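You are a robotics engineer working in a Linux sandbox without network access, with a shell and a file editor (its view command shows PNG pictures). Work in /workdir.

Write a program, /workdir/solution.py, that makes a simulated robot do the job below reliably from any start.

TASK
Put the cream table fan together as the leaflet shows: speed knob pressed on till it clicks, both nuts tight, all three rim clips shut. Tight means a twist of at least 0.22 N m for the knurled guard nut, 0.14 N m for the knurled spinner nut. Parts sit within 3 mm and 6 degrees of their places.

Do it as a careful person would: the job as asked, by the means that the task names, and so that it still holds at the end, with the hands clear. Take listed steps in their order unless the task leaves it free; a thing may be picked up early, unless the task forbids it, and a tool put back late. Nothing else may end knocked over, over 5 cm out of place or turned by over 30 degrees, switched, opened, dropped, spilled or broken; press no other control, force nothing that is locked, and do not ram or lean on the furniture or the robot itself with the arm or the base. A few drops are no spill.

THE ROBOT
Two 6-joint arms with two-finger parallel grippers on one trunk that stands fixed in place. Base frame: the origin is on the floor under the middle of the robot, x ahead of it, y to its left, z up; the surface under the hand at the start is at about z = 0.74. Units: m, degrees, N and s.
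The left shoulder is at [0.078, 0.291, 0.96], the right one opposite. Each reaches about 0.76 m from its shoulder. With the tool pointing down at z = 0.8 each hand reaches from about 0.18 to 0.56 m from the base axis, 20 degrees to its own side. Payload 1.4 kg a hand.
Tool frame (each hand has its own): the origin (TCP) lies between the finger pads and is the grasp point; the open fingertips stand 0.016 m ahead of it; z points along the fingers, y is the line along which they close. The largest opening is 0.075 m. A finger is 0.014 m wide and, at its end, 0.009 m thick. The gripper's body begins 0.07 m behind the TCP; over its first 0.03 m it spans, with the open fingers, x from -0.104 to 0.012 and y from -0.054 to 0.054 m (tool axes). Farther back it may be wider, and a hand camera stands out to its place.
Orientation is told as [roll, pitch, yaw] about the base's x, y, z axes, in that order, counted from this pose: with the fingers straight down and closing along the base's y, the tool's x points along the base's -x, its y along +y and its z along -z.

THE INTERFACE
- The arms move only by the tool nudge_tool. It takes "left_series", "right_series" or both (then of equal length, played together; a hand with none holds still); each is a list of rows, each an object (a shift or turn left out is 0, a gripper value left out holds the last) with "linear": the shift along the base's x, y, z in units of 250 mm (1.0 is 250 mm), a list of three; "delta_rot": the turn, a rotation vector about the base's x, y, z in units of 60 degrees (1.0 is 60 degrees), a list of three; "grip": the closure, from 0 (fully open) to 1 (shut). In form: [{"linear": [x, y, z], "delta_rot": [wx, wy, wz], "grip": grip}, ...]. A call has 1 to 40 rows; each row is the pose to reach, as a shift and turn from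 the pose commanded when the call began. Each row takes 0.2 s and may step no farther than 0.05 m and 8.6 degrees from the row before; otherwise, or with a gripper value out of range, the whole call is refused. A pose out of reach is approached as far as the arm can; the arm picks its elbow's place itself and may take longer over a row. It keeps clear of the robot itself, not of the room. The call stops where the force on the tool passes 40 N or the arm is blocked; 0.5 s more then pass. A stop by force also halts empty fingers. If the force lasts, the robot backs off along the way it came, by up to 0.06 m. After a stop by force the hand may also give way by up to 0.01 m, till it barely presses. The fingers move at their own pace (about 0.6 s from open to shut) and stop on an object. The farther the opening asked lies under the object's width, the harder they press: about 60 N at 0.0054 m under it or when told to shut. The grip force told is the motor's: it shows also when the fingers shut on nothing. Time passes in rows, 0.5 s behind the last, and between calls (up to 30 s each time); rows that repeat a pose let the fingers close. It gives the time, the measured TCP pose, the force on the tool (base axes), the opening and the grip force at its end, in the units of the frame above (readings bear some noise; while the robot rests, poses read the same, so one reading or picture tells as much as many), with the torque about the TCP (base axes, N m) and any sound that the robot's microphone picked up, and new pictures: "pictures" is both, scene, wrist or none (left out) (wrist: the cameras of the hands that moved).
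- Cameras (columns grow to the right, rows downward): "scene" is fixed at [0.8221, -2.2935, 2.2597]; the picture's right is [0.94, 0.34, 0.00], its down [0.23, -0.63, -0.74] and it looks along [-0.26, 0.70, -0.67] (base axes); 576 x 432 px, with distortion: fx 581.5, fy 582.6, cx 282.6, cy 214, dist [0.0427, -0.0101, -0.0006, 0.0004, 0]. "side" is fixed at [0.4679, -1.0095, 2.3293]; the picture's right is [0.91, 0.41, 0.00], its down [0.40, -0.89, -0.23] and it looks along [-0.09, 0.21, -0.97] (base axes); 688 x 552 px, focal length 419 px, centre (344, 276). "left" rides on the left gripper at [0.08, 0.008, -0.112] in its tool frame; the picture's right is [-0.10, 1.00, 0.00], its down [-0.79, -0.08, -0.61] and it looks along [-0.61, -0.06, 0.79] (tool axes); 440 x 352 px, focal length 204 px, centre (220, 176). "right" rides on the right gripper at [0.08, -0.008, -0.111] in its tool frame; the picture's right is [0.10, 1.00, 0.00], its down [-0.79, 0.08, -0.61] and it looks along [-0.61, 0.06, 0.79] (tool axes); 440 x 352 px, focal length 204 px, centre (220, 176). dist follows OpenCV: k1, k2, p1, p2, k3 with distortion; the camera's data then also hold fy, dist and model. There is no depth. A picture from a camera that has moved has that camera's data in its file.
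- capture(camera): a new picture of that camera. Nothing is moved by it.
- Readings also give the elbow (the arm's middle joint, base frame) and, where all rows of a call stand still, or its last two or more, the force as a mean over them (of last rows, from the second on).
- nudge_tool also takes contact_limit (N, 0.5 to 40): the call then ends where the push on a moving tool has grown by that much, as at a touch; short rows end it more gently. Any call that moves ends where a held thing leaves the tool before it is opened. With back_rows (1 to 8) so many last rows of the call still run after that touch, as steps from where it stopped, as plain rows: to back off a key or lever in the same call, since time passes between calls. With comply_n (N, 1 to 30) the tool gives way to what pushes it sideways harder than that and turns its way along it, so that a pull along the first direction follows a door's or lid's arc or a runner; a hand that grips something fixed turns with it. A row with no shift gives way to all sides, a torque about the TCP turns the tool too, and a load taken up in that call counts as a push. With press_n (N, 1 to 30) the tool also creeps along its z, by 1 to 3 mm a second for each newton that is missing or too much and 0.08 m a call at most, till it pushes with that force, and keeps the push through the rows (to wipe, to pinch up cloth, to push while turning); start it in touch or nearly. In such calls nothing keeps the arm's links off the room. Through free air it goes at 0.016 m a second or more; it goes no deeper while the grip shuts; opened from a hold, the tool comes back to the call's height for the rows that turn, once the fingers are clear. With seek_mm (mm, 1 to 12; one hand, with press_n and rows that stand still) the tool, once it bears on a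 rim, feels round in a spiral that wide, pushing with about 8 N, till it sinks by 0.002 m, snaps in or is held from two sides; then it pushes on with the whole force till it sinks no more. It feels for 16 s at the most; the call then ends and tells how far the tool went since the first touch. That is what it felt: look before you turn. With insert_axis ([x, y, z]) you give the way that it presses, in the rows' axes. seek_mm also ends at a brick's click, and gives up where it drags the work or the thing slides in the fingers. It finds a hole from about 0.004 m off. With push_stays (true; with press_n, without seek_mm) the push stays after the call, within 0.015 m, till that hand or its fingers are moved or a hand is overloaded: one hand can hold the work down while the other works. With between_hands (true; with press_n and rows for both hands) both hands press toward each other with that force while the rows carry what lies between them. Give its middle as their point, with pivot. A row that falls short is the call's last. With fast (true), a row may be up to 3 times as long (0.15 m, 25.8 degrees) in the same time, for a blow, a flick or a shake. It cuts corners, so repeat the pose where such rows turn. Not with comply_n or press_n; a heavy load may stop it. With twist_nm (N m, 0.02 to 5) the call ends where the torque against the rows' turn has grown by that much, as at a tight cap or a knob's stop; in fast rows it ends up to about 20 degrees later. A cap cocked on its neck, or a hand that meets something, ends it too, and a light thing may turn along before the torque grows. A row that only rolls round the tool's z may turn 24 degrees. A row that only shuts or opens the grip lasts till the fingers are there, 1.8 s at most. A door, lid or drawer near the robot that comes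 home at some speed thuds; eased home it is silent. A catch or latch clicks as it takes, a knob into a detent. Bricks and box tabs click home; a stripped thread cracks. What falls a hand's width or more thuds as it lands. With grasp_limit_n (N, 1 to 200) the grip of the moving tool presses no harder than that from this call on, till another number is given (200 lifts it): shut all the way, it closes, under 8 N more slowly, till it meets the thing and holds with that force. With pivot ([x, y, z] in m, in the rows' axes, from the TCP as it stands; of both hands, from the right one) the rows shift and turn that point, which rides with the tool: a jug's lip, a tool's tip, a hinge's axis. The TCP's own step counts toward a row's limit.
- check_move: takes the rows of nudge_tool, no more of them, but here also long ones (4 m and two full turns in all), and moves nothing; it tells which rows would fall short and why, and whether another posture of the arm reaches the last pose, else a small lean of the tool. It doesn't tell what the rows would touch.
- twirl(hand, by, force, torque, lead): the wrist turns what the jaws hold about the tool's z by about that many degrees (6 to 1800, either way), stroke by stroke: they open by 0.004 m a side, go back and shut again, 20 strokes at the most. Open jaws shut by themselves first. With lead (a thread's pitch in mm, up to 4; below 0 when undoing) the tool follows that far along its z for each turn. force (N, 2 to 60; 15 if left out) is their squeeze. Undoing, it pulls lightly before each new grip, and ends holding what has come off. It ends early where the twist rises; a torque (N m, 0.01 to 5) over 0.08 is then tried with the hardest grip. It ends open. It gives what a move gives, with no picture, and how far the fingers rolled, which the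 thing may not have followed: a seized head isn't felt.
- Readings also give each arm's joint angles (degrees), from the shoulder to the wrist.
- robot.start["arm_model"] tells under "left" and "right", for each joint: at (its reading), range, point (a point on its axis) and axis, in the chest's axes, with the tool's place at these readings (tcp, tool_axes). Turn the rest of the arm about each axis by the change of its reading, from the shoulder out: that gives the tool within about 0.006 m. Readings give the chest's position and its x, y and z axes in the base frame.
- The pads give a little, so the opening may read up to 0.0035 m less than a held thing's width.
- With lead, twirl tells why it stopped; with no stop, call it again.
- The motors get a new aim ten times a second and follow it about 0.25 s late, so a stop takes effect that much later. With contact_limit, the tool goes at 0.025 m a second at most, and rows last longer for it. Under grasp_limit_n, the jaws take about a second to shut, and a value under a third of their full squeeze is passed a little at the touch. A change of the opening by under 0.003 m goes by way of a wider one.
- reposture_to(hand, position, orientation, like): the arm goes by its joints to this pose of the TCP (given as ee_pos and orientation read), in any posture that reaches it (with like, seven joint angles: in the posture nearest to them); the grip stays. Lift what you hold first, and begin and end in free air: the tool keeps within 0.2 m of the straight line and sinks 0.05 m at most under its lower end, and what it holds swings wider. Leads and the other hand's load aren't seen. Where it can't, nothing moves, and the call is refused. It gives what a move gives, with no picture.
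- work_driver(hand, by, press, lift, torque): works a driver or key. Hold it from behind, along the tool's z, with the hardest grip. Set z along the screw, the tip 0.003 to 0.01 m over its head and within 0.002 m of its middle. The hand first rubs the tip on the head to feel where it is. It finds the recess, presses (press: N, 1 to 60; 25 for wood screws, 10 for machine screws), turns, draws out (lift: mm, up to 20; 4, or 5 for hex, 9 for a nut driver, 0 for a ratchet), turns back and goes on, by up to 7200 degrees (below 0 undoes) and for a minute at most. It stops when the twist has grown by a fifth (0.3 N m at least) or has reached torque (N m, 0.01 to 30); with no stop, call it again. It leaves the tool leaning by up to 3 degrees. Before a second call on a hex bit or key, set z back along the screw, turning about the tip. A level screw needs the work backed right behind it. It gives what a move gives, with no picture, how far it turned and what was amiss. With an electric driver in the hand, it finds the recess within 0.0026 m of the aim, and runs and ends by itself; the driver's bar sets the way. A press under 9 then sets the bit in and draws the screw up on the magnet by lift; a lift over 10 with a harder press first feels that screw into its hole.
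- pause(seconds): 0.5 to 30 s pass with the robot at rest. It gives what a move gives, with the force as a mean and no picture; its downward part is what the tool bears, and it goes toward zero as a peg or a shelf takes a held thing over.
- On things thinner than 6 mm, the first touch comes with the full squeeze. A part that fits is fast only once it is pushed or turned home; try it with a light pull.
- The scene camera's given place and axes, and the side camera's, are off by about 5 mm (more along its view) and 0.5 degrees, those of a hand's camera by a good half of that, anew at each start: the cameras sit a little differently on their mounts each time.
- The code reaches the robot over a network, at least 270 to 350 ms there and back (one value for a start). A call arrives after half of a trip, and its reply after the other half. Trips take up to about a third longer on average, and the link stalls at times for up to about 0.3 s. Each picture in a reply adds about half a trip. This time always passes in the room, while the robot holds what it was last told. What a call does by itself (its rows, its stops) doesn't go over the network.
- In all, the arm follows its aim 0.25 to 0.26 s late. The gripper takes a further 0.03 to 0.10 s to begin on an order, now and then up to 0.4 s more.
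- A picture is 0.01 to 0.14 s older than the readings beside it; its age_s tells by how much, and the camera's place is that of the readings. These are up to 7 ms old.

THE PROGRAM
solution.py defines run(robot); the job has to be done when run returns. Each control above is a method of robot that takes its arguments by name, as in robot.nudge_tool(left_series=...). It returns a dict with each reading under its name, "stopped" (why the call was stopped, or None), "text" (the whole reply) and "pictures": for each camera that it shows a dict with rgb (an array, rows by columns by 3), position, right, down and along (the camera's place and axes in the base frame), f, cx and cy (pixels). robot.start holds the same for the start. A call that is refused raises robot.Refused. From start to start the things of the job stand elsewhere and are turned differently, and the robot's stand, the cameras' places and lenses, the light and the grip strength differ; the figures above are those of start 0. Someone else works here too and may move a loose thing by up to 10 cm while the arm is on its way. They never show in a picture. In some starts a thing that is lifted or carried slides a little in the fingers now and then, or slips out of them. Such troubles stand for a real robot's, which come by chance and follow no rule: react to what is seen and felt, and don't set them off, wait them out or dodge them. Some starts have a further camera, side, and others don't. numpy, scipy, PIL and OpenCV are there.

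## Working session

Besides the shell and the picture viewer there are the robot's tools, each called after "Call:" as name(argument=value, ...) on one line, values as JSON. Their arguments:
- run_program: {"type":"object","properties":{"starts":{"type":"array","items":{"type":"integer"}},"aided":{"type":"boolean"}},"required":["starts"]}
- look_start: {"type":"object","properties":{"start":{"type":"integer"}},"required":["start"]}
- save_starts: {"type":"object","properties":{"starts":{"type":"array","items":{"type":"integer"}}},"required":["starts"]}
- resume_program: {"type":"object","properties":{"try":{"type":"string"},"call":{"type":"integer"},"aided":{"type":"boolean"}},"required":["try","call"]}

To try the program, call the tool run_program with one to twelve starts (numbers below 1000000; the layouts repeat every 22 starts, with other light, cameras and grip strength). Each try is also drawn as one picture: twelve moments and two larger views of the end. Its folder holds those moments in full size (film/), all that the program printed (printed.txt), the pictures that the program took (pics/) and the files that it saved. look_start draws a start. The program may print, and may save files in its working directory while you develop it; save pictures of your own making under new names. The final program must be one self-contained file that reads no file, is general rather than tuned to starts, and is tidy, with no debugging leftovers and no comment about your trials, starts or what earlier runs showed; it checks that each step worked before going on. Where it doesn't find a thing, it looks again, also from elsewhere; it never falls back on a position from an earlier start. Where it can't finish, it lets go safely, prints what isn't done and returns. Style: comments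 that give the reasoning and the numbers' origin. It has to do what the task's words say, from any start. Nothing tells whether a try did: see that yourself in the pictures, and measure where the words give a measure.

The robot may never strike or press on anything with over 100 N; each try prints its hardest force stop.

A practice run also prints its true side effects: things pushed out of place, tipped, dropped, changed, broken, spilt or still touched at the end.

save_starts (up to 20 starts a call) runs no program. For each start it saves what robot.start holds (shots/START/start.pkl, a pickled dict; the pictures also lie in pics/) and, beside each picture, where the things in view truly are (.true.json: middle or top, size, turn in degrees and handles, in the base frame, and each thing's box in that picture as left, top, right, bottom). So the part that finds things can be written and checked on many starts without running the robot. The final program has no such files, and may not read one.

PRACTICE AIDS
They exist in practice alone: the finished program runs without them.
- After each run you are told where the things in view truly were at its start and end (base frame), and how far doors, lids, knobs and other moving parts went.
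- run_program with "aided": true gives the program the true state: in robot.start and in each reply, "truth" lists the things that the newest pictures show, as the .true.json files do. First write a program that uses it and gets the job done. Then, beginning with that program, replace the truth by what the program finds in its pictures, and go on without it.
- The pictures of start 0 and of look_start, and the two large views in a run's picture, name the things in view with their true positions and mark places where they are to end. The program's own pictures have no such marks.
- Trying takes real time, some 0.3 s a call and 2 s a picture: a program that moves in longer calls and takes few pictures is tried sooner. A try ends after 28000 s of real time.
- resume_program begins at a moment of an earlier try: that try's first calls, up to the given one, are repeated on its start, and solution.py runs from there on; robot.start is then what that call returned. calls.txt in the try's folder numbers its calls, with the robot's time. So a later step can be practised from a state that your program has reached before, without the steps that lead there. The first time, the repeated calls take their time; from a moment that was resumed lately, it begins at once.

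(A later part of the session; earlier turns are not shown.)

```bash
cd /workdir; cat src/h_carry.py
```

```text
# ---------------------------------------------------------------- grasping and carrying

TURNS = np.arange(0, 360, 10.0)     # ways round a part from which a hand may come
LEANS = np.arange(0, 56, 5.0)
TIPS = np.tile(FINGER_POINTS[:, 2], 2) > -0.02


def fingertip(lean):
    """The point of the fingertips' end that a leaning hand brings onto a part's axis: near the lower corner."""
    ahead = 0.004 * np.clip(np.asarray(lean, float) / 20, -1, 1)
    return np.stack([ahead, 0 * ahead, 0 * ahead + 0.016], -1)


def pinch(azimuth, lean, low):
    """Tool poses that hold an upright cylinder, with the fingertips' lowest corner `low` over its foot.

    The fingers close along a level line, so the lean does not matter to the part."""
    azimuth, lean = np.broadcast_arrays(np.asarray(azimuth, float), np.asarray(lean, float))
    R, tip = tool(azimuth, lean), fingertip(lean)
    height = low + (0.007 - np.abs(tip[..., 0])) * np.abs(np.sin(np.radians(lean)))
    return height[..., None] * UP - apply(R, tip), R


def rim_grasps():
    """Tool poses on the rear guard's rim. Its wall slopes by 33 degrees, and so must the pads."""
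    side, lean, way = np.meshgrid([90.0, -90.0], np.arange(-10, 31, 5.0), TURNS, indexing="ij")
    slope = about([0, 1, 0], 33.0)
    R = slope @ tool(side, lean)
    p = [0.0868, 0, 0.033] - 0.012 * slope[:, 2] - apply(R, fingertip(lean))
    return apply(spin(way), p).reshape(-1, len(TURNS), 3), (spin(way) @ R).reshape(-1, len(TURNS), 3, 3), np.abs(lean).reshape(-1, len(TURNS))


class Hold:
    """The ways to hold a part: rows of like grasps, each from all ways round, in the part's frame."""

    def __init__(self, width, low=None, allowed=None):
        self.width = width
        self.opening = min(OPEN, width + 0.024)
        if low is None:
            self.p, self.R, lean = rim_grasps()
        else:
            way, lean = np.meshgrid(TURNS, LEANS)
            self.p, self.R = pinch(way, lean, low)
        self.cost = 0.003 * lean        # the more upright the hand, the better
        self.shunned = {hand: np.zeros(lean.shape) for hand in HANDS}   # what the grasps lose by failures
        self.allowed = np.ones(len(TURNS), bool) if allowed is None else allowed

    def fills(self, opening):
        """Whether the fingers' opening is that of the part; the pads give by up to 3.5 mm."""
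        return -0.0042 < opening - self.width < 0.004

    def shun(self, plan):
        """Make a grasp that has failed, and those like it, less likely to be chosen again."""
        rows, ways = np.indices(self.cost.shape)
        apart = np.hypot((rows - plan.row) / 2, wrap(ways - plan.way, len(TURNS)) / 3)
        self.shunned[plan.arm.name] += 0.25 * np.exp(-apart ** 2 / 2)

    def pose(self, row, way):
        return self.p[row, way], self.R[row, way]


class Plan:
    """A carry: the arm, its grasp, the degrees by which the part's goal is turned, and a mark for its ease."""

    GOOD = 1.25     # with 10 degrees left to every joint's limit and 9 mm of room, at both ends

    def __init__(self, mark=0.0, arm=None, row=0, way=0, turned=0.0):
        self.mark, self.arm, self.row, self.way, self.turned = mark, arm, row, way, turned


class Drag:
    """A slide of the propeller: marks for its end and for the whole, the arm and its tool's axes, the
    spot that is pushed on, the hub's way, and the parts that have to make room first."""

    def __init__(self, mark, gain, arm, spot, hubs, in_the_way):
        self.mark, self.gain, self.arm, self.R = mark, gain, arm, None
        self.spot, self.hubs, self.in_the_way = spot, hubs, in_the_way


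def best_of(plans):
    return max([Plan()] + list(plans), key=lambda plan: plan.mark)


def ablest(ends):
    """The arm that has the most ease at a goal."""
    return max(ends, key=lambda arm: ends[arm].clip(0).sum())


def lowest_tip(R):
    """From the TCP to the lowest point of the shut fingertips, for any stack of tool axes."""
    tips = FINGER_POINTS[FINGER_POINTS[:, 2] > 0.01]
    tips = np.r_[tips, tips * [1, -1, 1]] @ inverse(R)
    weight = np.exp(-(tips[..., 2:] - tips[..., 2:].min(-2, keepdims=True)) / 0.001)
    return (tips * weight).sum(-2) / weight.sum(-2)


HOVER = 0.04                                    # over a grasp: clear of all but the tallest part
# Spots on the blades' upper faces: the middle, and for an arm at full stretch one 11 mm from the tip.
BLADE_SPOTS = [spin(blade) @ spot for spot in ([0.056, 0, 0.011], [0.065, 0, 0.012]) for blade in (0, 120, 240)]


class Carrier(Finder):
    """Finds grasps, picks parts up and sets them down."""

    def __init__(self, robot):
        super().__init__(robot)
        # A finger beside the propeller's hub stands in a gap between blades; the other one then
        # stands over the low half of a blade, which leaves the hub's upper 12 mm to hold.
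        by_blades = np.isin((TURNS + 90) % 60, (40, 50))
        self.holds = {self.knob: Hold(0.0266, 0.003), self.nut: Hold(0.0442, 0.003), self.spinner: Hold(0.0302, 0.003),
                      self.propeller: Hold(0.0396, 0.014, by_blades), self.front: Hold(0.0494, 0.045),
                      self.rear: Hold(0.006)}
        self.taken_from = None      # the pose from which the part in hand was picked up
        self.last_pick = None       # the hold and the plan of the last pick

    def play(self, arm, p, R, width=None, **options):
        reply = super().play(arm, p, R, width, **options)
        part = self.held(arm)
        if part and ("left the tool" in (reply["stopped"] or "") or not self.holds[part].fills(arm.width)):
            part.holder, part.strayed = None, True
            part.pose = np.r_[part.p[:2], TABLE], spin(part.yaw)
            raise Trouble(f"the {part.name} has slipped out of the fingers")
        if "meet the other arm" in reply["text"]:
            raise Trouble("the arms are in each other's way")
        return reply

    def hand_for(self, part, pose):
        """The tool pose that has a held part at a pose."""
        R = pose[1] @ part.in_hand[1].T
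        return pose[0] - apply(R, part.in_hand[0]), R

    # ------------------------------------------------------------ choosing

    def ease(self, arm, poses, lift, width, but):
        """How easily a hand comes down on poses from a height: 1 is ample, under 0 it does not work."""
        q, above = arm.solve(*poses), arm.solve(*raised(poses, lift))
        ease = (np.minimum(arm.margin(q), arm.margin(above)) - 5) / 20
        fine = ease > 0
        if fine.any():
            centres, radii = arm_balls(arm, np.array([q[fine], above[fine]]), width)
            centres[0, :, :FINGER_COUNT][:, TIPS, 2] += 0.012   # the fingertips are meant to come near the ground
            room = clearance(self.known_obstacles(arm, but), centres, radii).min(0)
            # The clutter's map is a few mm too fat, but lacks thin wires: a near pass will do, a wide one is better.
            berth = clearance([self.clutter], centres, radii).min(0)
            ease[fine] = np.min([ease[fine], (room - 0.006) / 0.012, (berth - 0.002) / 0.04], 0)
        return np.minimum(ease, 1)

    def ease_at(self, arm, part, pose, lift=HOVER):
        """The ease of each of a part's grasps, were the part at a pose."""
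        hold = self.holds[part]
        return self.ease(arm, compose(pose, (hold.p, hold.R)), lift, hold.opening, [part])

    def pairing(self, arm, part, at_start, at_end, period):
        """The best grasp for both ends of a carry. The goal may be turned by any multiple of the period."""
        hold = self.holds[part]
        shifts = np.arange(0, len(TURNS), int((period or 10) / 10))
        at_end = np.array([np.roll(at_end, -shift, 1) for shift in shifts])
        least = np.minimum(at_start, at_end)
        marks = 1 + least + 0.1 * (at_start + at_end) - hold.cost - hold.shunned[arm.name]
        marks = np.where((least > 0) & hold.allowed, np.maximum(marks, 0.01), 0)
        shift, row, way = np.unravel_index(marks.argmax(), marks.shape)
        return Plan(marks.max(), arm, row, way, TURNS[shifts[shift]])

    def plan(self, part, pose, ends, period):
        """The best carry from a pose; ends has each arm's ease at the goal."""
        return best_of(self.pairing(arm, part, self.ease_at(arm, part, pose), at_end, period)
                       for arm, at_end in ends.items() if at_end.max() > 0)

    def space(self, part, spots, but=()):
        """How much room a part would have round it at places on the bench."""
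        # A small part needs room for the fingers that will fetch it.
        others = [lambda points, t=t: t.distance(points) - 0.015 * (t.radius < 0.03)
                  for t in self.things if t is not part and t not in but]
        others += [self.clutter]
        room = np.min([distance(spots + height * UP) for distance in others for height in (0.01, 0.03)], 0) - part.radius
        return np.where(inside(self.area, spots[:, :2], 0.01 - 0.6 * part.radius), room, -1.0)

    # ------------------------------------------------------------ doing

    def pick(self, part, plan):
        arm, hold = plan.arm, self.holds[part]
        grasp = lambda height: raised(compose(part.pose, hold.pose(plan.row, plan.way)), height)
        self.last_pick = hold, plan
        self.send(arm, grasp(HOVER), hold.opening)
        self.confirm(part, [self.look(arm)])
        self.line(arm, *grasp(0.008), step=0.008)
        self.confirm(part, [self.look(arm)], 0.002)
        if self.settle(arm, *grasp(0), within=0.0012) > 0.004:
            part.strayed = True
            raise Trouble(f"the fingers do not get round the {part.name}")
        self.grip(arm, 0, on=hold.width)
        if not hold.fills(arm.width):
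            part.strayed = True
            raise Trouble(f"the fingers did not get hold of the {part.name}")
        # A part that is on the shaft has to come straight off it.
        on_shaft = norm((part.p - self.fan.p)[:2]) < 0.03
        above = grasp(max(TABLE + SHAFT_TOP + 0.01 - part.p[2], 0.015) if on_shaft else HOVER)
        if part.p[2] < TABLE + 0.005:
            self.taken_from = part.pose
        part.holder, part.on_fan, part.in_hand = arm, None, relative(arm.pose(), part.pose)
        if part is not self.rear:
            part.in_hand[0][1] = 0      # the fingers have centred it
        part.as_gripped = part.in_hand
        self.line(arm, *above, step=0.005 if on_shaft else 0.015)
        self.track_load(arm, [self.look(arm)])

    def let_go(self, arm, width):
        """Open the fingers with the arm gone slack, so that it does not spring."""
        part = self.held(arm)
        self.lean_on(arm)
        if part:
            part.holder = None
        self.grip(arm, width)

    def draw_back(self, arm):
        """Draw the open fingers back along themselves, and a little up."""
        p, R = arm.pose()
        for back in (0.03 * R[:, 2] - 0.012 * UP, 0.03 * R[:, 2], -0.02 * UP):
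            if arm.margin(arm.solve(p - back, R)) > 2:
                return self.line(arm, p - back, step=0.015)

    def set_down(self, arm, goal):
        part = self.held(arm)
        self.travel(arm, self.hand_for(part, raised(goal, HOVER)))
        self.line(arm, *self.hand_for(part, raised(goal, 0.005)), step=0.012)
        self.line(arm, *self.hand_for(part, raised(goal, -0.001)), lead=self.lag(arm), step=0.003)
        self.let_go(arm, self.holds[part].opening)
        self.place(part, (np.r_[part.p[:2], TABLE], spin(part.yaw)))
        self.draw_back(arm)

    def plan_relay(self, part, worth, reach, but=()):
        """A carry to a spot of the bench to which `worth` gives a better mark, and that goal; or None.

        reach: the arm that will most likely take the part on from there; but: things that do not count."""
        spots = np.transpose(grid(np.arange(0.2, 0.8, 0.02), np.arange(-0.4, 0.4, 0.02), [TABLE]))
        space = self.space(part, spots, but)
        spots, space = spots[space > 0.012], space[space > 0.012]
        # A hand has the most freedom about half a metre from its shoulder.
        order = np.abs(norm((spots - reach.shoulder)[:, :2]) - 0.5) - np.minimum(space, 0.06) + 0.1 * norm(spots - part.p)
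        starts = {arm: self.ease_at(arm, part, part.pose) for arm in self.arms}
        best, goal, tried = Plan(worth(part.pose) + 0.2), None, 0
        for spot in spots[np.argsort(order)]:
            first = best_of(self.pairing(arm, part, at_start, self.ease_at(arm, part, (spot, part.pose[1])), None)
                            for arm, at_start in starts.items() if at_start.max() > 0)
            if first.mark:
                pose, tried = (spot, part.pose[1] @ spin(first.turned)), tried + 1
                second = worth(pose)
                first.mark = min(first.mark + 0.3, second) + 0.01 * second
                if first.mark > best.mark:
                    best, goal = first, pose
            if best.mark > Plan.GOOD + 0.3 or tried > (25 if goal else 80):
                break
        return goal and (best, goal)

    def relay(self, part, worth, reach):
        """Put a part on a spot of the bench to which `worth` gives a better mark; returns whether there was one."""
        found = self.plan_relay(part, worth, reach)
        if found:
            self.pick(part, found[0])
            self.set_down(found[0].arm, found[1])
        return bool(found)

    def supposing(self, thing, pose, question):
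        """Answer a question as if a thing were at another pose."""
        real, thing.pose = thing.pose, pose
        answer = question()
        thing.pose = real
        return answer

    # ------------------------------------------------------------ with the shut fingertips

    def touches(self, arm, part, point, R=None):
        """Tool axes with which the fingertips might bear on a point of a part, and their ease; the upright are liked."""
        if R is None:
            azimuths = self.facing(arm, point) + np.arange(-70, 71, 10.0)
            R = tool(*grid(azimuths, np.arange(10, 71, 4.0), np.arange(-105, 106, 15.0)))
        return R, self.ease(arm, (point - lowest_tip(R), R), 0.025, 0, [part]) * (0.8 - 0.2 * R[:, 2, 2])

    def touch(self, arm, R, part, spot, depth, check):
        """Set the shut fingertips on a spot of a part, and go on by a depth. check: tests a picture on the way."""
        tip = lowest_tip(R)
        self.send(arm, (part.at(spot) - tip + 0.025 * UP, R), 0.0)
        check([self.look(arm)])
        self.line(arm, part.at(spot) - tip + 0.012 * UP, R, step=0.005)
        self.settle(arm, part.at(spot) - tip + 0.005 * UP, R, within=0.0015)
        self.line(arm, part.at(spot) - tip - depth * UP, R, lead=self.lag(arm, push=1.0), step=0.003)

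    def plan_drag(self, worth):
        """How to slide the propeller, by a fingertip on a blade, to where `worth` gives it a better mark; or None."""
        part = self.propeller
        worth_at = lru_cache(None)(lambda x, y: worth(np.array([0.02 * x, 0.02 * y, TABLE])))
        nuts = [nut for nut in (self.nut, self.spinner) if not nut.on_fan]
        least = min(0.008, self.space(part, part.p[None], nuts)[0] - 0.002)
        holds = []
        for spot in BLADE_SPOTS:
            for arm in self.arms:
                R, ease = self.touches(arm, part, part.at(spot))
                some = self.random.permutation(np.flatnonzero(ease > 0.4 * max(ease.max(), 0)))[:200]
                holds += [(spot, arm, R[some], ease[some])] * bool(len(some))
        drags = []
        for way, distance in zip(*grid(np.arange(0, 360, 15.0), np.arange(0.03, 0.22, 0.02))):
            hubs = part.p + np.linspace(0, distance, 9)[:, None] * heading(way)
            if holds and self.space(part, hubs, nuts).min() > least:
                mark = worth_at(*np.round(hubs[-1, :2] / 0.02).astype(int))
                in_the_way = [nut for nut in nuts if self.in_swath(nut, nut.p, hubs)]
                for spot, arm, R, ease in holds:
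                    # The blade rises by 15 degrees anticlockwise, and the push tips it outward by 11.
                    # Down a slope of 17 degrees the fingertip slides off, and the sooner the nearer the tip.
                    askew = np.radians(way - part.yaw - bearing(spot))
                    downhill = 11 * np.cos(askew) - 15 * np.sin(askew)
                    cost = distance + 0.3 * len(in_the_way) + 0.04 * max(downhill - 5, 0) + 0.3 * (norm(spot) > 0.06)
                    drags.append((Drag(mark, mark - cost, arm, spot, hubs, in_the_way), R, ease))
        here = worth_at(*np.round(part.p[:2] / 0.02).astype(int))
        best, best_total = None, -np.inf
        for drag, R, ease in sorted(drags, key=lambda entry: -entry[0].gain):
            if drag.mark > here + 0.05 and drag.gain + 0.6 * ease.max() > best_total + 0.02:
                for tip in drag.hubs[[8, 4]] + part.pose[1] @ drag.spot:
                    ease = np.minimum(ease, self.touches(drag.arm, part, tip, R)[1])
                    R, ease = R[ease > 0], ease[ease > 0]
                if len(ease) and drag.gain + 0.6 * ease.max() > best_total:
                    best, best_total, drag.R = drag, drag.gain + 0.6 * ease.max(), R[ease.argmax()]
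        return best

    def in_swath(self, part, spot, hubs):
        return norm((hubs - spot)[:, :2]).min() < self.propeller.radius + part.radius + 0.012

    def drag(self, drag):
        """Slide the propeller over the bench, and find where it has got to.

        Its friction on the bench acts right under the fingertip, so it does not turn."""
        part, arm = self.propeller, drag.arm
        # The propeller tips till the blade rests on the bench, which takes the fingertip down by 7 mm.
        self.touch(arm, drag.R, part, drag.spot, 0.007, lambda views: self.confirm(part, views))
        self.lean_on(arm, 4.0)
        start, R = arm.pose()
        way = (drag.hubs[-1] - part.p) * [1, 1, 0]
        self.line(arm, start + way + 0.012 * unit(way), R, push=4.0, step=0.008)   # the soft arm trails by 12 mm
        self.lean_on(arm)
        part.pose, part.strayed = (part.p + (arm.pose()[0] - start) * [1, 1, 0], part.pose[1]), True
        self.line(arm, arm.pose()[0] + 0.032 * UP, R, step=0.008)
        if not self.refit(part, [self.look(arm)], [0.006, 0.006, 0.001, 0, 0, 4], FAR):
            self.find_again(part)
```

```bash
cd /workdir; cat src/d_fit.py src/d_tint.py src/e_shapes.py
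```

```text
# ---------------------------------------------------------------- fitting shapes to pictures

def circle(radius, z, centre=(0.0, 0.0)):
    count = 72 if radius > 0.03 else 36
    return heading(np.arange(count) * 360 / count) * radius + [*centre, z]


def lathe(*profile, centre=(0.0, 0.0)):
    return np.concatenate([circle(radius, z, centre) for radius, z in profile])


def block(x, y, z):
    return np.array([[a, b, c] for a in x for b in y for c in z])


def hull_of(pixels):
    """Indices of the convex outline, in the order in which (dy, -dx) points outward."""
    return cv2.convexHull(pixels.astype(np.float32), clockwise=False, returnPoints=False)[:, 0]


def inside(outline, pixels, grow):
    """Which pixels lie in a convex outline that is grown by so many pixels."""
    sides = unit(np.roll(outline, -1, 0) - outline)
    normals = np.c_[sides[:, 1], -sides[:, 0]]
    return (pixels @ normals.T - (outline * normals).sum(1)).max(1) < grow


def hand_solids(tool_pose, width):
    """Convex pieces of a hand: each finger in two parts, the body and the motor."""
    finger = FINGER_POINTS + [0, width / 2, 0]
    parts = [piece * [1, side, 1] for side in (1, -1)
             for piece in (finger[finger[:, 2] > -0.045], finger[finger[:, 2] < -0.035])]
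    parts += [block((-0.104, 0.012), (-0.054, 0.054), (-0.056, -0.09)),
              lathe((0.03, -0.09), (0.03, -0.2), centre=(-0.044, 0))]
    return [tool_pose[0] + part @ tool_pose[1].T for part in parts]


def gripper_mask(view, grow):
    """Pixels that the camera's own gripper covers."""
    mask = np.zeros(view.rgb.shape[:2], np.uint8)
    for solid in hand_solids(view.tool(), view.width):
        cv2.fillConvexPoly(mask, cv2.convexHull(view.project(solid).round().astype(np.int32)), 1)
    return cv2.dilate(mask, np.ones((2 * grow + 1,) * 2, np.uint8)) > 0


class Shape:
    """What a thing shows to a camera, in its own frame (z up from its foot).

    solids: convex clouds of points; the outline of their union counts.
    marks:  convex clouds that stand out from the solids by their colour.
    rings:  flat closed curves, each with what to expect of the brightness: +1 brighter inside,
            -1 darker inside, 0 either, WIRE a thin bright line."""

    def __init__(self, solids=(), marks=(), rings=()):
        self.solids, self.marks, self.rings = list(solids), list(marks), list(rings)

    def contour(self, view, pose, covers):
        """Visible contour points (own frame), their outward normals in the picture, and their kinds."""
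        place = lambda points: pose[0] + points @ pose[1].T

        def outline(points):
            pixels = view.project(points)
            return pixels[hull_of(pixels)], norm(points.mean(0) - view.p)

        in_front = lambda points: ((points - view.p) @ view.R[:, 2]).min() > 0.03
        blinds = [outline(c) for c in covers if in_front(c)]
        own = [outline(place(s)) for s in self.solids]
        found = [np.zeros((0, 6))]
        items = [(s, 0) for s in self.solids + self.marks] + self.rings
        for k, (points, kind) in enumerate(items):
            if not in_front(place(points)):
                continue
            pixels = view.project(place(points))
            order = hull_of(pixels)
            order = np.r_[order, order[0]]
            length = np.r_[0, np.cumsum(norm(np.diff(pixels[order], axis=0)))]
            at = np.arange(0.5, length[-1], max(1.5, length[-1] / 150))
            walk = lambda values, s: np.stack([np.interp(s % length[-1], length, c) for c in values[order].T], 1)
            local = walk(points, at)
            world = place(local)
            where, tangent = view.project(world), unit(walk(pixels, at + 1) - walk(pixels, at - 1))
            keep = ((where > 4) & (where < np.array(view.rgb.shape[1::-1]) - 5)).all(1)
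            keep[keep] = ~view.covered()[where[keep, 1].astype(int), where[keep, 0].astype(int)]
            for shade, depth in blinds:
                keep &= ~(inside(shade, where, 1) & (norm(world - view.p) > depth - 0.01))
            for j, (shade, depth) in enumerate(own):
                if k < len(own) and j != k:
                    keep &= ~inside(shade, where, 1)
                elif len(own) <= k < len(own) + len(self.marks):
                    keep &= ~(inside(shade, where, 1) & (norm(place(points).mean(0) - view.p) > depth + 0.004))
            found.append(np.c_[local, tangent[:, 1], -tangent[:, 0], np.full(len(at), kind)][keep])
        found = np.concatenate(found)
        return found[:, :3], found[:, 3:5], found[:, 5]


WIRE = 2


def find_edges(view, pixels, normals, kinds, reach):
    """How far along each normal the best edge lies (pixels), and how strong it is."""
    steps = np.arange(-reach - 2, reach + 2.01, 0.5)
    spots = pixels[:, None] + steps[:, None] * normals[:, None]
    along = normals[:, None, ::-1] * [1, -1]
    profile = sum(cv2.remap(view.levels(), (spots + s * along).astype(np.float32), None, cv2.INTER_CUBIC,
                            borderMode=cv2.BORDER_REPLICATE) for s in (-0.7, 0, 0.7)) / 3
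    slope = profile[:, 4:-2] - profile[:, 2:-4]
    light = profile.mean(2)
    ridge = light[:, 3:-3] - (light[:, :-6] + light[:, 6:]) / 2
    kinds = kinds[:, None]
    # A change of hue counts double: cream and the bench may be equally bright.
    mean = slope.mean(2)
    strength = np.sqrt(mean ** 2 + 4 * slope.var(2))
    strength = np.where(kinds == 0, strength, np.where(kinds == WIRE, ridge, strength * (kinds * mean < 0)))
    steps = steps[3:-3]
    peak = (strength[:, 1:-1] >= strength[:, :-2]) & (strength[:, 1:-1] > strength[:, 2:])
    worth = peak * np.sqrt(np.maximum(strength[:, 1:-1], 0)) * np.exp(-0.5 * (steps[1:-1] / reach) ** 2)
    row, best = np.arange(len(pixels)), worth.argmax(1) + 1
    a, b, c = (strength[row, best + d] for d in (-1, 0, 1))
    offset = steps[best] + 0.5 * np.clip((a - c) / np.minimum(2 * (a - 2 * b + c), -1e-6), -0.5, 0.5)
    return offset, b * (worth.max(1) > 0)


class Fit:
    """A pose found by fit(), with the share of the visible contour that the pictures bear out."""

    def __init__(self, pose, support):
        self.pose, self.support = pose, support


EDGE = 6.0      # grey levels per pixel from which a change is an edge, not grain


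def fit(shape, views, guess, doubt, reaches, covers=(), axes=np.eye(3), pivot=None):
    """Move a shape from a guessed pose till its contours lie on the edges in the views.

    doubt: how far the guess may be off along the three axes (m) and about them (degrees), at a pivot.
    reaches: how far (pixels) edges are sought, round by round."""
    p, R = guess
    to_pivot = np.eye(6)
    if pivot is not None:
        to_pivot[3:, :3] = np.cross(np.eye(3), pivot - p)
    axes = to_pivot @ np.kron(np.eye(2), axes)
    # Glare swells or shrinks a whole outline by half a pixel; each view gets a term for that.
    pull = np.eye(6 + len(views)) / 0.5 ** 2
    pull[:6, :6] = axes / np.maximum(np.r_[doubt[:3], np.radians(doubt[3:])], 1e-6) ** 2 @ axes.T
    for reach in reaches:
        slopes, offsets, strengths, owners = [], [], [], []
        for k, view in enumerate(views):
            local, normals, kinds = shape.contour(view, (p, R), list(covers) + view.others)
            if len(local) < 6:
                continue
            lever = local @ R.T
            offset, strength = find_edges(view, view.project(p + lever), normals, kinds, reach)
            seen = (p + lever - view.p) @ view.R
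            by_shift = np.c_[normals, -(normals * seen[:, :2]).sum(1) / seen[:, 2]] * (view.f / seen[:, 2:]) @ view.R.T
            slopes.append(np.c_[by_shift, np.cross(lever, by_shift), kinds != WIRE])
            offsets.append(offset)
            strengths.append(strength)
            owners.append(np.full(len(local), k))
        if not slopes:
            return Fit(guess, 0.0)
        slopes, offsets, strengths, owners = map(np.concatenate, (slopes, offsets, strengths, owners))
        J = np.c_[slopes[:, :6], slopes[:, 6:] * (owners[:, None] == np.arange(len(views)))]
        away = np.r_[p - guess[0], rotvec(R @ guess[1].T), np.zeros(len(views))]
        step = np.zeros(J.shape[1])
        for tolerance in np.geomspace(reach, reach / 4, 4):
            # Neighbouring contour points err together, so each counts as good to a pixel only.
            weight = np.clip(strengths / (2 * EDGE), 0, 1) ** 2 / (1 + ((offsets - J @ step) / tolerance) ** 2) ** 2
            step = np.linalg.solve(J.T @ (J * weight[:, None]) + pull, J.T @ (weight * offsets) - pull @ away)
        p, R = p + step[:3], turn(step[3:6]) @ R
    good = (np.abs(offsets - J @ step) < 0.8) & (strengths > EDGE)
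    return Fit((p, R), good.sum() / max(len(good), 30))     # a scrap of contour proves nothing


# ---------------------------------------------------------------- finding things by their colour

BLUE, LIGHT = np.eye(2)
CREAM = 0.6 * LIGHT - BLUE


def tint_at(views, points, mix, covers=()):
    """A mix of blueness and brightness at a table of points: the median over the views, NaN where none sees.

    Glare, and whatever stands higher or lower than the points, falls elsewhere in each view and drops out."""
    seen = []
    for view in views:
        logs = np.log(view.levels() + 12)       # as logarithms, to which the exposure only adds
        image = (mix[0] * (logs[..., 2] - logs[..., 0]) + mix[1] * logs.mean(2)).astype(np.float32)
        image[view.hidden(covers)] = np.nan
        pixels = np.clip(view.project(points), -9, 9999).astype(np.float32)
        seen.append(cv2.remap(image, pixels, None, cv2.INTER_LINEAR, borderValue=np.nan))
    seen = np.sort(seen, 0)
    count = np.isfinite(seen).sum(0, keepdims=True)
    return (np.take_along_axis(seen, (count - 1) // 2, 0) + np.take_along_axis(seen, count // 2, 0))[0] / 2


def summit(places, marks):
    """The middle of the highest peak in a series of marks; None where there is no peak."""
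    best = marks.argmax()
    if marks[best] <= max(np.median(marks), marks[0], marks[-1], 0):
        return None
    weight = np.maximum(marks - (marks[best] + np.median(marks)) / 2, 0) * (np.abs(places - places[best]) < 7)
    return float(weight @ places / weight.sum())


class Sign:
    """Level patches at one height of a thing that stand out from their surroundings by a tint."""

    CELL = 0.0025   # of the map in which they are sought: about a pixel at the distance of the bench

    def __init__(self, height, mix, patches, holes=(), limit=2.0):
        self.height, self.mix, self.patches, self.holes = height, mix, patches, holes
        self.limit = limit      # to the contrast that counts: else anything gaudy would outdo a pale part

    def stencil(self, yaw):
        """Masks of the patches, and of them together with a band round them."""
        size = max(norm(patch[:, :2]).max() for patch in self.patches)
        band = int(np.clip(0.7 * size, 0.01, 0.02) / self.CELL)
        half = int(size / self.CELL) + band + 1
        inner = np.zeros((2 * half + 1,) * 2, np.uint8)
        for value, clouds in ((1, self.patches), (0, self.holes)):
            for cloud in clouds:
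                cells = (cloud @ spin(yaw).T)[:, 1::-1] / self.CELL + half
                cv2.fillConvexPoly(inner, cv2.convexHull(cells.round().astype(np.int32)), value)
        window = cv2.dilate(inner, cv2.getStructuringElement(cv2.MORPH_ELLIPSE, (2 * band + 1,) * 2))
        return inner.astype(np.float32), window.astype(np.float32)

    def search(self, views, yaws, allowed, covers):
        """The likeliest places on the bench, best first: likeness (up to 1) and pose of each."""
        x, y = np.meshgrid(np.arange(0.1, 0.95, self.CELL), np.arange(-0.6, 0.6, self.CELL), indexing="ij")
        feet = np.stack([x, y, np.full_like(x, TABLE)], -1)
        image = tint_at(views, feet + self.height * UP, self.mix, covers)
        known = np.isfinite(image).astype(np.float32)
        image = self.limit * np.tanh(np.nan_to_num(image - np.nanmedian(image)) / self.limit)
        total = lambda values, mask: cv2.filter2D(values, -1, mask, borderType=cv2.BORDER_CONSTANT)
        best, best_yaw = np.zeros(x.shape), np.zeros(x.shape)
        for yaw in yaws:
            # The correlation between the stencil and the map, over the cells that were seen.
            inner, window = self.stencil(yaw)
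            count = total(known, window) + 1e-3
            share, mean = total(known, inner) / count, total(image, window) / count
            spread = total(image ** 2, window) / count - mean ** 2 + 0.05 ** 2     # a faint likeness is none
            likeness = (total(image, inner) / count - share * mean) / np.sqrt(np.maximum(share * (1 - share) * spread, 1e-6))
            likeness *= count > 0.7 * window.sum()
            best_yaw[likeness > best] = yaw
            best = np.maximum(best, likeness)
        peaks = (best == cv2.dilate(best, np.ones((11, 11)))) & (best > 0.3)
        peaks[peaks] = allowed(feet[peaks])
        return [(best[peaks][k], (feet[peaks][k], spin(best_yaw[peaks][k]))) for k in np.argsort(-best[peaks])]


# ---------------------------------------------------------------- the fan and its parts
# Sizes in m, measured in close pictures of the hands' cameras. Each thing has its origin in the
# middle of its foot; the fan has it under the shaft, with x along the hinge and the nose at -y.

STEM = np.array([0.0, -0.0976, 0.023])      # foot of the knob's stem
STEM_TOP = 0.033
FACE = 0.1495                               # the motor's face
PIN = 0.027                                 # a pin stands so far to either side on the face, along x
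BOSS_TOP = 0.163                            # thread of the guard nut
COLLAR_TOP = 0.1675                         # the propeller rests here
SHAFT_TOP = 0.2025                          # thread of the spinner nut
BLADE = np.array([[17, -8, 3], [50, -35, 5], [63, -32, 7], [74, -16, 10], [76.5, -1, 12.5], [74, 21, 15.5],
                  [66, 37, 18.5], [49.5, 45.5, 23], [20, 7, 22]]) / 1000
CLIP_TURNS = (90.0, 210.0, 330.0)           # the first clip goes to the fan's back
CAP = lathe((0.0247, 0.0437), (0.0247, 0.054), (0.022, 0.0565))    # on the front guard
CAGE = np.array([0.0935, 0.0935, 0.056])                            # half axes of the two guards together
HINGE = np.array([0.0955, 0.0, 0.006])      # of a clip that lies along x
CLIP_ANGLES = np.array([0.0, 28, 40, 55, 70, 85, 100, 110])     # from under 25 degrees a clip snaps shut


class Thing:
    """A part: how it looks, what room it takes and where it is."""

    def __init__(self, name, shape, sign, bodies, radius, height, period=None, turn_in=None, extra=()):
        self.name, self.shape, self.sign, self.bodies = name, shape, sign, bodies
        self.radius, self.height = radius, height
        self.period = period    # degrees after which it looks the same; None for a round thing
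        self.turn_in = turn_in  # tells the turn of a thing whose outline does not
        self.pose = None
        self.strayed = False    # it is no longer at its pose
        self.holder = None      # the arm that holds it
        self.in_hand = self.as_gripped = None   # its pose in that tool's frame: now, and when gripped or after a slide
        self.on_fan = None      # its pose in the fan's frame, once it has been put there
        self.outline = np.concatenate([cloud[::1 + len(cloud) // 30] for cloud in shape.solids + shape.marks + list(extra)])
        self.span = norm(self.outline[:, :2]).max() + 0.005

    @property
    def p(self):
        return self.pose[0]

    @property
    def yaw(self):
        return float(bearing(self.pose[1][:, 0]))

    @property
    def tilt(self):
        return float(np.degrees(np.arccos(min(self.pose[1][2, 2], 1))))

    def at(self, local):
        return self.pose[0] + np.asarray(local) @ self.pose[1].T

    def distance(self, points, bodies=None):
        local = (points - self.pose[0]) @ self.pose[1]
        # Far from the thing, its distance need not be exact.
        found = np.maximum(norm(local[..., :2]) - self.span, local[..., 2] - self.height)
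        near = found < 0.12
        found[near] = np.min([body(local[near]) for body in bodies or self.bodies], 0)
        return found

    def covers(self):
        return [self.at(solid) for solid in self.shape.solids]


def make_fan():
    base = np.r_[lathe((0.0626, 0.001), (0.0626, 0.013), (0.0606, 0.0226)),
                 lathe((0.0344, 0.001), (0.0344, 0.013), (0.0322, 0.0226), centre=(0, -0.0876))]
    motor = lathe((0.035, 0.072), (0.041, 0.088), (0.041, 0.143), (0.0385, FACE))
    yoke = [block((s * 0.0425, s * 0.0485), (-0.0118, 0.0118), (0.0226, 0.117)) for s in (1, -1)]
    hinge = [lathe((0.0096, s * 0.0485), (0.0096, s * 0.0563))[:, [2, 0, 1]] + [0, 0, 0.1043] for s in (1, -1)]
    shape = Shape([base, motor, lathe((0.0036, COLLAR_TOP), (0.0036, SHAFT_TOP))] + yoke,
                  hinge + [lathe((0.0145, FACE), (0.0145, BOSS_TOP)),
                           lathe((0.003, STEM[2]), (0.003, STEM_TOP), centre=STEM[:2])],
                  [(circle(0.0385, FACE), 1)])
    bodies = [tube(0, 0.063, 0, 0.023), tube(0, 0.049, 0, 0.023, (0, -0.044)), tube(0, 0.035, 0, 0.023, (0, -0.088)),
              tube(0, 0.003, 0, STEM_TOP, STEM[:2]), tube(0, 0.041, 0.07, FACE), tube(0, 0.015, 0.1, BOSS_TOP),
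              tube(0, 0.004, 0.1, SHAFT_TOP), box([0, 0, 0.06], [0.057, 0.012, 0.057])]
    sign = Sign(0.02, CREAM, [base], limit=0.3)
    return Thing("fan", shape, sign, bodies, 0.063, SHAFT_TOP, 360)


def make_knob():
    shape = Shape([lathe((0.0133, 0.0008), (0.0133, 0.0165), (0.0122, 0.018))], rings=[(circle(0.0122, 0.018), 0)])
    return Thing("speed knob", shape, Sign(0.014, BLUE, shape.solids), [tube(0, 0.0133, 0, 0.018)], 0.0133, 0.018)


def pin_holes_turn(views, pose, turns, covers):
    """By which of the turns the rear guard lies off a pose: its two pin holes are darker than the plate round them."""
    spots = np.r_[circle(0.0012, 0.0015, (PIN, 0))[::6], circle(0.005, 0.0015, (PIN, 0))[::6]]
    points = pose[0] + spots @ inverse(pose[1] @ spin(np.r_[turns, turns + 180]))
    light = np.array([tint_at([view], points, LIGHT, covers) for view in views])
    dark = np.clip(np.nan_to_num(light[..., 6:].mean(2) - light[..., :6].mean(2)), -0.2, 0.2)
    return summit(turns, dark.reshape(-1, len(turns)).sum(0))


def make_rear_guard():
    pin_holes = [(circle(0.0024, 0.0015, (x, 0)), -1) for x in (PIN, -PIN)]
    shape = Shape(marks=[lathe((0.0899, 0.0315), (0.0899, 0.033))],
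                  rings=[(circle(0.0364, 0.0015), 1), (circle(0.0147, 0.0015), -1), (circle(0.0847, 0.032), -1),
                         (circle(0.0599, 0.0024), WIRE), (circle(0.0768, 0.0116), WIRE)] + pin_holes)
    bodies = [tube(0, 0.066, 0, 0.004), tube(0.066, 0.08, 0.002, 0.014), tube(0.08, 0.09, 0.012, 0.034)]
    sign = Sign(0.0015, LIGHT, [circle(0.0364, 0)], holes=[circle(0.0147, 0)])
    return Thing("rear guard", shape, sign, bodies, 0.09, 0.034, 180, pin_holes_turn, [circle(0.06, 0), circle(0.077, 0.01)])


def make_guard_nut():
    shape = Shape([lathe((0.0221, 0), (0.0221, 0.0148))], rings=[(circle(0.0156, 0.0148), 0)])
    return Thing("guard nut", shape, Sign(0.012, -LIGHT, shape.solids), [tube(0, 0.0222, 0, 0.015)], 0.0222, 0.015)


def make_propeller():
    shape = Shape([lathe((0.0198, 0), (0.0198, 0.0255))] + [BLADE @ spin(a).T for a in (0, 120, 240)],
                  rings=[(circle(0.0198, 0.0255), 0), (circle(0.0037, 0.0255), -1)])
    # A blade is steep at the hub and flattens outward: two slabs stand for it.
    slabs = [box(spin(a) @ [x, y, 0.013], half, spin(a) @ about([1, 0, 0], slope)) for a in (0, 120, 240)
             for x, y, half, slope in ((0.028, 0, [0.01, 0.018, 0.001], 35), (0.057, 0.004, [0.02, 0.04, 0.002], 13))]
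    return Thing("propeller", shape, Sign(0.015, BLUE, shape.solids), [tube(0, 0.02, 0, 0.0255)] + slabs, 0.077, 0.0255, 120)


def make_spinner():
    shape = Shape([lathe((0.015, 0.0016), (0.0158, 0.0139), (0.0121, 0.019))], rings=[(circle(0.0121, 0.019), 0)])
    sign = Sign(0.015, CREAM, [circle(0.015, 0)], limit=0.25)
    return Thing("spinner nut", shape, sign, [tube(0, 0.0152, 0, 0.019)], 0.0152, 0.019)


TAB_SEEN = 0.45     # a tab in plain sight gets a mark of 0.6 to 0.9, and the bench or the floor under 0.3


def tab_marks(views, pose, bearings, angles, covers):
    """How a clip's tab would stand out (-1 to 1), for each bearing on the guard and each angle; and from how many pixels.

    At an angle of 0 the tab hangs down from its hinge, shut. It is blue, or white in glare."""
    # Rows across the tab, which is 16 mm wide: two points beside it, five on it, and two beside it.
    across, along = np.meshgrid([-13, -11.5, -6, -3, 0, 3, 6, 11.5, 13], np.linspace(-17, -5, 5))
    tab = np.c_[0 * across.ravel(), across.ravel(), along.ravel()] / 1000
    R = spin(bearings)[:, None] @ about([0, -1, 0], np.asarray(angles, float))
    local = ((spin(bearings) @ HINGE)[:, None, None] + tab @ inverse(R)).reshape(R.shape[:2] + across.shape + (3,))
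    points = pose[0] + local @ pose[1].T
    marks, pixels = np.zeros((2,) + R.shape[:2])
    for view in views:
        tint = tint_at([view], points.reshape(-1, len(tab), 3), 1.5 * BLUE + LIGHT, covers).reshape(points.shape[:-1])
        contrast = tint[..., 2:7].mean(-1) - np.maximum(tint[..., :2].mean(-1), tint[..., 7:].mean(-1))
        # Nothing counts that is seen through the cage, for which an ellipsoid stands.
        sight = pose[1].T @ (view.p - pose[0]) - local[..., 4, :]
        start, way = local[..., 4, :] / CAGE, unit(sight / CAGE)
        contrast[norm(start + np.maximum(-(start * way).sum(-1), 0)[..., None] * way) < 1] = np.nan
        area = 0.016 * 0.018 * np.abs((unit(sight) * R[..., None, :, 0]).sum(-1)) * (view.f / norm(sight)) ** 2
        marks += (area * np.nan_to_num(np.clip(contrast / 0.25, -1, 1))).mean(-1)
        pixels += (area * np.isfinite(contrast)).mean(-1)
    return marks / (pixels + 40), pixels      # a few pixels prove little


def tabs_turn(views, pose, turns, covers):
    """By which of the turns the front guard lies off a pose: only its clips show that, whether open or shut."""
    marks = [tab_marks(views, pose, turns + clip, CLIP_ANGLES, covers)[0].max(1) for clip in CLIP_TURNS]
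    marks = np.maximum(marks, 0).sum(0)
    return summit(turns, marks) if marks.max() > TAB_SEEN else None


def make_front_guard():
    shape = Shape(marks=[CAP, lathe((0.0927, 0.0008), (0.0927, 0.0062))],
                  rings=[(circle(0.058, 0.0388), WIRE), (circle(0.0772, 0.0279), WIRE)])
    dome = [(0.0935, 0.007), (0.087, 0.019), (0.079, 0.029), (0.068, 0.035), (0.055, 0.041), (0.036, 0.044), (0.025, 0.0565)]
    clips = [box(spin(a) @ [0.106, 0, 0.008], [0.013, 0.009, 0.007], spin(a)) for a in CLIP_TURNS]
    sign = Sign(0.0565, BLUE, [circle(0.0235, 0)])
    tab_ends = [block([0.115], (-0.009, 0.009), (0.004, 0.014)) @ spin(a).T for a in CLIP_TURNS]
    return Thing("front guard", shape, sign, [tube(0, r, 0, z) for r, z in dome] + clips, 0.0935, 0.0565, 120, tabs_turn, tab_ends)
```

```bash
cd /workdir; sed -n 1,290p src/i_build.py
```

```text
# ---------------------------------------------------------------- putting the fan together

# Where each part's foot belongs, in the fan's frame.
KNOB_SEAT, REAR_SEAT, NUT_SEAT = STEM + 0.001 * UP, FACE * UP, 0.1507 * UP
PROPELLER_SEAT, SPINNER_SEAT, FRONT_SEAT = 0.169 * UP, 0.1945 * UP, 0.181 * UP
PROPELLER_CLEAR = SHAFT_TOP - PROPELLER_SEAT[2] + 0.016
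FRONT_CLEAR = SPINNER_SEAT[2] + 0.019 - FRONT_SEAT[2] + 0.012     # over the spinner nut
# A clip is pushed by this point inside the shut fingertips, on an arc of this radius about its hinge.
KNUCKLE, ARC = np.array([0.0, 0.0, 0.010]), 0.0185


class Fitter(Carrier):
    """The leaflet's steps. Each may be run again after a failure, from wherever its part then is."""

    hanging = NO_LEAD   # the lag of the hand that last came down through free air with a part

    def seat_ease(self, part, seat, lift):
        """Each arm's ease at a seat. Leaning by over 40 degrees, a hand neither sees nor holds its part well."""
        cost = self.holds[part].cost
        return {arm: self.ease_at(arm, part, (self.fan.at(seat), self.fan.pose[1]), lift) - 24 * np.maximum(cost - 0.12, 0)
                for arm in self.arms}

    def both_views(self, arm, watched):
        return [self.look(arm)] + ([self.look(self.other(arm))] if watched else [])

    def offset(self, part, seat):
        """How far a part is beside and above its seat."""
        off = relative(self.fan.pose, part.pose)[0] - seat
        return norm(off[:2]), off[2]

    def over(self, part, seat, height):
        """The tool pose that has the held part so high over its seat, which is a pose in the fan's frame."""
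        return self.hand_for(part, raised(compose(self.fan.pose, seat), height))

    def bring(self, arm, seat, clear, gap):
        """Carry the held part over its seat at a clear height, and let it hang `gap` over the seat, true to the
        fan as both hands' cameras see the two. Returns whether the other hand found a place to watch from."""
        part = self.held(arm)
        self.travel(arm, self.over(part, seat, clear))
        target = self.fan.at(seat[0]) + gap * UP
        own = unit((target - self.camera(arm, *arm.pose())[0]) * [1, 1, 0])
        # Seen from the side, and 35 degrees from above, which also shows what is inside the guard.
        watched = self.watch(self.other(arm), target, lambda sight: -np.abs(sight @ own) - np.abs(sight[:, 2] + 0.57),
                             through=[part, self.fan, self.rear])
        self.track_both(arm, watched)
        self.settle(arm, *self.over(part, seat, clear), within=0.0025)
        self.line(arm, *self.over(part, seat, gap), lead=self.lag(arm), step=0.006)
        self.align(arm, seat, gap, watched)
        return watched

    def track_both(self, arm, watched):
        views = self.both_views(arm, watched)
        self.track_fan(views)
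        self.track_load(arm, views)

    def align(self, arm, seat, height, watched):
        """Look and correct till the held part hangs plumb over its seat."""
        part = self.held(arm)
        for _ in range(4):
            self.track_both(arm, watched)
            beside, above = self.offset(part, seat[0])
            askew = np.degrees(norm(rotvec(part.pose[1] @ (self.fan.pose[1] @ seat[1]).T)))
            off = max(beside, askew / 1500, abs(above - height) / 5)
            if off > 0.0006:
                self.settle(arm, *self.over(part, seat, height))
            if off < 0.0015:
                break
        self.hanging = self.lag(arm)

    def pushing(self, push):
        """The lead with which a part that is let down bears on its seat with so many N."""
        return self.hanging[0] - push / STIFFNESS * UP, self.hanging[1]

    def lower(self, arm, seat, entry):
        """Let the held part down on its seat, which it meets at the height `entry`; returns how high it stays.

        From here on the fan guides the part, and correcting would only shove the fan."""
        part = self.held(arm)
        above = lambda: self.offset(part, seat[0])[1]
        if entry > 0.008:
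            self.line(arm, *self.over(part, seat, entry - 0.006), lead=self.hanging, step=0.002)
            if above() > entry - 0.002:
                self.feel_in(arm, self.over(part, seat, entry - 0.006), self.hanging)
            if above() > entry - 0.002:
                return above()
        self.line(arm, *self.over(part, seat, 0), lead=self.pushing(1.5), step=0.003)
        if part is self.rear and above() > 0.002:     # it may stand on the pins
            rocked = [self.over(part, (seat[0], seat[1] @ spin(angle)), 0) for angle in 3 * np.sin(np.linspace(0, 4 * np.pi, 25))]
            self.trace(arm, *map(np.array, zip(*rocked)), lead=self.pushing(2.0), step=0.003)
        return above()

    def feel_in(self, arm, pose, lead):
        """Circle a part that bears on a rim. The joints' friction swallows the first 3 mm of the circles."""
        share = np.linspace(0, 1, 40)
        radius = 0.0055 * np.minimum(np.minimum(4 * share, 0.5 + 0.6 * share), 8 * (1 - share))
        self.trace(arm, pose[0] + radius[:, None] * heading(900 * share), np.array([pose[1]] * 40), lead=lead, step=0.003)

    def lift_off(self, arm, place, height):
        """Raise the held part from its place, with pulls too light to lift the fan; returns whether it came."""
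        part = self.held(arm)
        seat = place, spin(part.yaw - self.fan.yaw)
        while self.offset(part, place)[1] < height - 0.003:
            before = self.offset(part, place)[1]
            self.line(arm, *self.over(part, seat, before + 0.013), lead=self.hanging, step=0.004)
            if self.offset(part, place)[1] < before + 0.003:
                return False
        return True

    def leave(self, arm, width=None):
        """Let go of a part on the fan."""
        part = self.held(arm)
        self.let_go(arm, width or self.holds[part].opening)
        part.on_fan = relative(self.fan.pose, part.pose)

    def seated(self, part, seat, views, proud=0.0):
        """Whether pictures show a part on its seat, or at most `proud` over it.

        On its seat it is centred by its fit, so sideways the pictures need only rule out that it lies beside it."""
        self.track_fan(views)
        if not self.refit(part, views, [0.001, 0.001, 0.002, 2, 2, 3], FAR[2:]):
            return False
        beside, above = self.offset(part, seat)
        return beside < 0.004 and above < proud + 0.0022 and part.tilt < 4

    def put_on(self, part, place, period, clear, entry, proud=0.0):
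        """Fetch a part and lower it on its place, which it meets at the height `entry`. It may stay `proud` over it."""
        plan = self.fetch(part, self.seat_ease(part, place, clear), period)
        arm, seat = plan.arm, (place, spin(plan.turned))
        watched = self.bring(arm, seat, clear, entry + 0.004)
        for _ in range(3):
            if self.lower(arm, seat, entry) < proud + 0.003:
                break
            if not self.lift_off(arm, place, entry + 0.004):
                self.line(arm, *self.over(part, seat, 0), lead=self.pushing(3.0), step=0.003)
                break
            self.settle(arm, *self.over(part, seat, entry + 0.004), within=0.001)
            self.align(arm, seat, entry + 0.004, watched)
        else:
            raise Trouble(f"the {part.name} does not go on")
        self.leave(arm)
        self.draw_back(arm)
        if not self.seated(part, place, self.both_views(arm, watched), proud):
            raise Trouble(f"the {part.name} does not sit on its place")

    # ------------------------------------------------------------ knob

    def fit_knob(self):
        """Hang the knob on its stem, then press it home with the fingertips: held, it would be tilted and jam."""
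        knob, top = self.knob, self.knob.height * UP
        if not (knob.on_fan and self.offset(knob, KNOB_SEAT)[1] < 0.006):
            self.sounds = ""
            self.put_on(knob, KNOB_SEAT, None, 0.03, STEM_TOP - KNOB_SEAT[2], 0.003)
        ways = []
        for arm in self.arms:
            R, ease = self.touches(arm, knob, knob.at(top))
            R, ease = R[ease > 0], ease[ease > 0]
            # The less the wrist has to be strained, the surer is the push's direction.
            strain = norm(arm.strain(arm.solve(knob.at(top) - lowest_tip(R), R)))
            ways += [(mark, arm, axes) for mark, axes in zip(np.minimum(ease, 0.6) - 40 * strain, R)]
        if not ways:
            raise Trouble("no hand reaches the speed knob")
        _, arm, R = max(ways, key=lambda way: way[0])
        clicked = lambda: "snap" in self.sounds or "click" in self.sounds
        if not clicked():
            self.touch(arm, R, knob, top, 0.001, self.track_fan)
            for push in (5, 10, 15, 20, 25, 30):
                if not clicked():
                    self.lean_on(arm, push)
            self.lean_on(arm)
            self.line(arm, arm.pose()[0] + 0.025 * UP, R, step=0.008)
            self.seated(knob, KNOB_SEAT, [self.look(arm)])
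        if not clicked():
            raise Trouble("the speed knob does not click")

    # ------------------------------------------------------------ rear guard and propeller

    def fit_rear_guard(self):
        if not self.rear.on_fan:
            self.look_ahead()
        self.put_on(self.rear, REAR_SEAT, 180, SHAFT_TOP - FACE + 0.015, BOSS_TOP - FACE)

    def later(self, question):
        """Answer a question about the time when the rear guard will be on the fan."""
        return self.supposing(self.rear, (self.fan.at(REAR_SEAT), self.fan.pose[1]), question)

    def ends(self, part):
        """Each arm's ease in bringing a nut or the front guard to the fan."""
        if part is self.front:
            return self.later(lambda: self.seat_ease(part, FRONT_SEAT, FRONT_CLEAR))
        return self.later(lambda: self.stroke_ease(part, NUT_SEAT if part is self.nut else SPINNER_SEAT)[1])

    def shift(self, part, taken=lambda spot: False):
        """Move a part whose turn is still to come to where it is better to be had, and off the spots that are taken."""
        ends = self.ends(part)
        worth = lambda pose: -1.0 if taken(pose[0]) else self.later(lambda: self.plan(part, pose, ends, part.period).mark)
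        return self.relay(part, worth, ablest(ends))

    def make_room(self, part, worth, reach):
        """Move a later part off a spot where this one can be handed on; returns whether that was possible."""
        for other in (self.spinner, self.front):
            if other is not part and not other.on_fan:
                found = self.supposing(other, raised(other.pose, -1.0), lambda: self.plan_relay(part, worth, reach))
                if found and self.shift(other, lambda spot: norm(spot - found[1][0]) < part.span + other.span + 0.02):
                    return True
        return False

    def fetch(self, part, ends, period):
        """Pick a part up with a grasp that also works at its goal, first bringing it nearer if need be."""
        worth = lambda pose: self.plan(part, pose, ends, period).mark
        for _ in range(4):
            mark = worth(part.pose)
            if mark >= Plan.GOOD or not (self.relay(part, worth, ablest(ends)) or not mark and self.make_room(part, worth, ablest(ends))):
                break
        plan = self.plan(part, part.pose, ends, period)
        if not plan.mark:
            raise Trouble(f"no hand can carry the {part.name} to the fan")
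        self.pick(part, plan)
        return plan

    def propeller_marks(self):
        """A mark for where the propeller lies, and a function that gives such a mark for any spot.

        It is that of the carry to the fan; where a hand can at least pick it up and hand it on, it is up to 0.9."""
        part = self.propeller
        ends = self.later(lambda: self.seat_ease(part, PROPELLER_SEAT, PROPELLER_CLEAR))

        def worth(spot, turns=(-1, 0, 1)):      # a drag may turn it a little
            starts = {arm: self.later(lambda: self.ease_at(arm, part, (spot, part.pose[1]))) for arm in self.arms}
            mark = min(best_of(self.pairing(arm, part, np.roll(at_start, turned, 1), ends[arm], None)
                               for arm, at_start in starts.items()).mark for turned in turns)
            mark = max(mark, 0.9 * max((ease * self.holds[part].allowed).max() for ease in starts.values()))
            # Of spots that are out of reach, the nearer are better.
            return mark or -4 * max(min(norm((spot - arm.shoulder)[:2]) for arm in self.arms) - 0.6, 0)

        return worth(part.p, [0]), worth

    def draw_propeller_near(self):
        """The propeller mostly lies too far away to be gripped by its hub; a blade is nearer."""
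        for _ in range(6):
            mark, worth = self.propeller_marks()
            drag = mark < Plan.GOOD and self.plan_drag(worth)
            if not drag or drag.mark < mark + 0.05:
                return
            if not drag.in_the_way:
                self.drag(drag)
            elif not self.shift(drag.in_the_way[0], lambda spot: self.in_swath(drag.in_the_way[0], spot, drag.hubs)):
                return

    def look_ahead(self):
        """The mounted rear guard overhangs the bench: first move the parts to which it would bar the way."""
        for nut in (self.nut, self.spinner):
            if self.later(lambda: max(self.ease_at(arm, nut, nut.pose).max() for arm in self.arms)) < 0.3:
                self.shift(nut)
        mark, worth = self.propeller_marks()
        if mark < 0.5:
            drag = self.later(lambda: self.plan_drag(worth))
            if not drag or drag.mark < 0.5:
                self.draw_propeller_near()

    def fit_propeller(self):
        if self.propeller.p[2] < TABLE + 0.005:
            self.draw_propeller_near()
        self.put_on(self.propeller, PROPELLER_SEAT, None, PROPELLER_CLEAR, SHAFT_TOP - PROPELLER_SEAT[2])

    # ------------------------------------------------------------ nuts

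    def fit_guard_nut(self):
        self.screw_on(self.nut, NUT_SEAT, BOSS_TOP, 0.22)

    def fit_spinner(self):
        self.screw_on(self.spinner, SPINNER_SEAT, SHAFT_TOP, 0.14)

    def stroke_ease(self, nut, place):
        """The longest stroke (degrees) that a hand makes with ease, and each arm's ease for grasps that begin it."""
        above, down = self.seat_ease(nut, place, SHAFT_TOP - place[2] + 0.012), self.seat_ease(nut, place, 0.012)
        for stroke in (100, 80, 60, 40):
            ends = {arm: np.min([above[arm]] + [np.roll(down[arm], k, 1) for k in range(stroke // 10 + 1)], 0) for arm in self.arms}
            if max(ease.max() for ease in ends.values()) > 0.4:
                break
        return stroke, ends

    def swing(self, arm, degrees, **options):
        """Turn the hand clockwise about the fan's shaft, which is how both threads tighten."""
        p, R = arm.pose()
        turns = spin(np.linspace(0, -degrees, 30)[1:])
        return self.trace(arm, self.fan.p + turns @ (p - self.fan.p), turns @ R, **options)

    def start_nut(self, arm, seat, top, stroke, clear):
```

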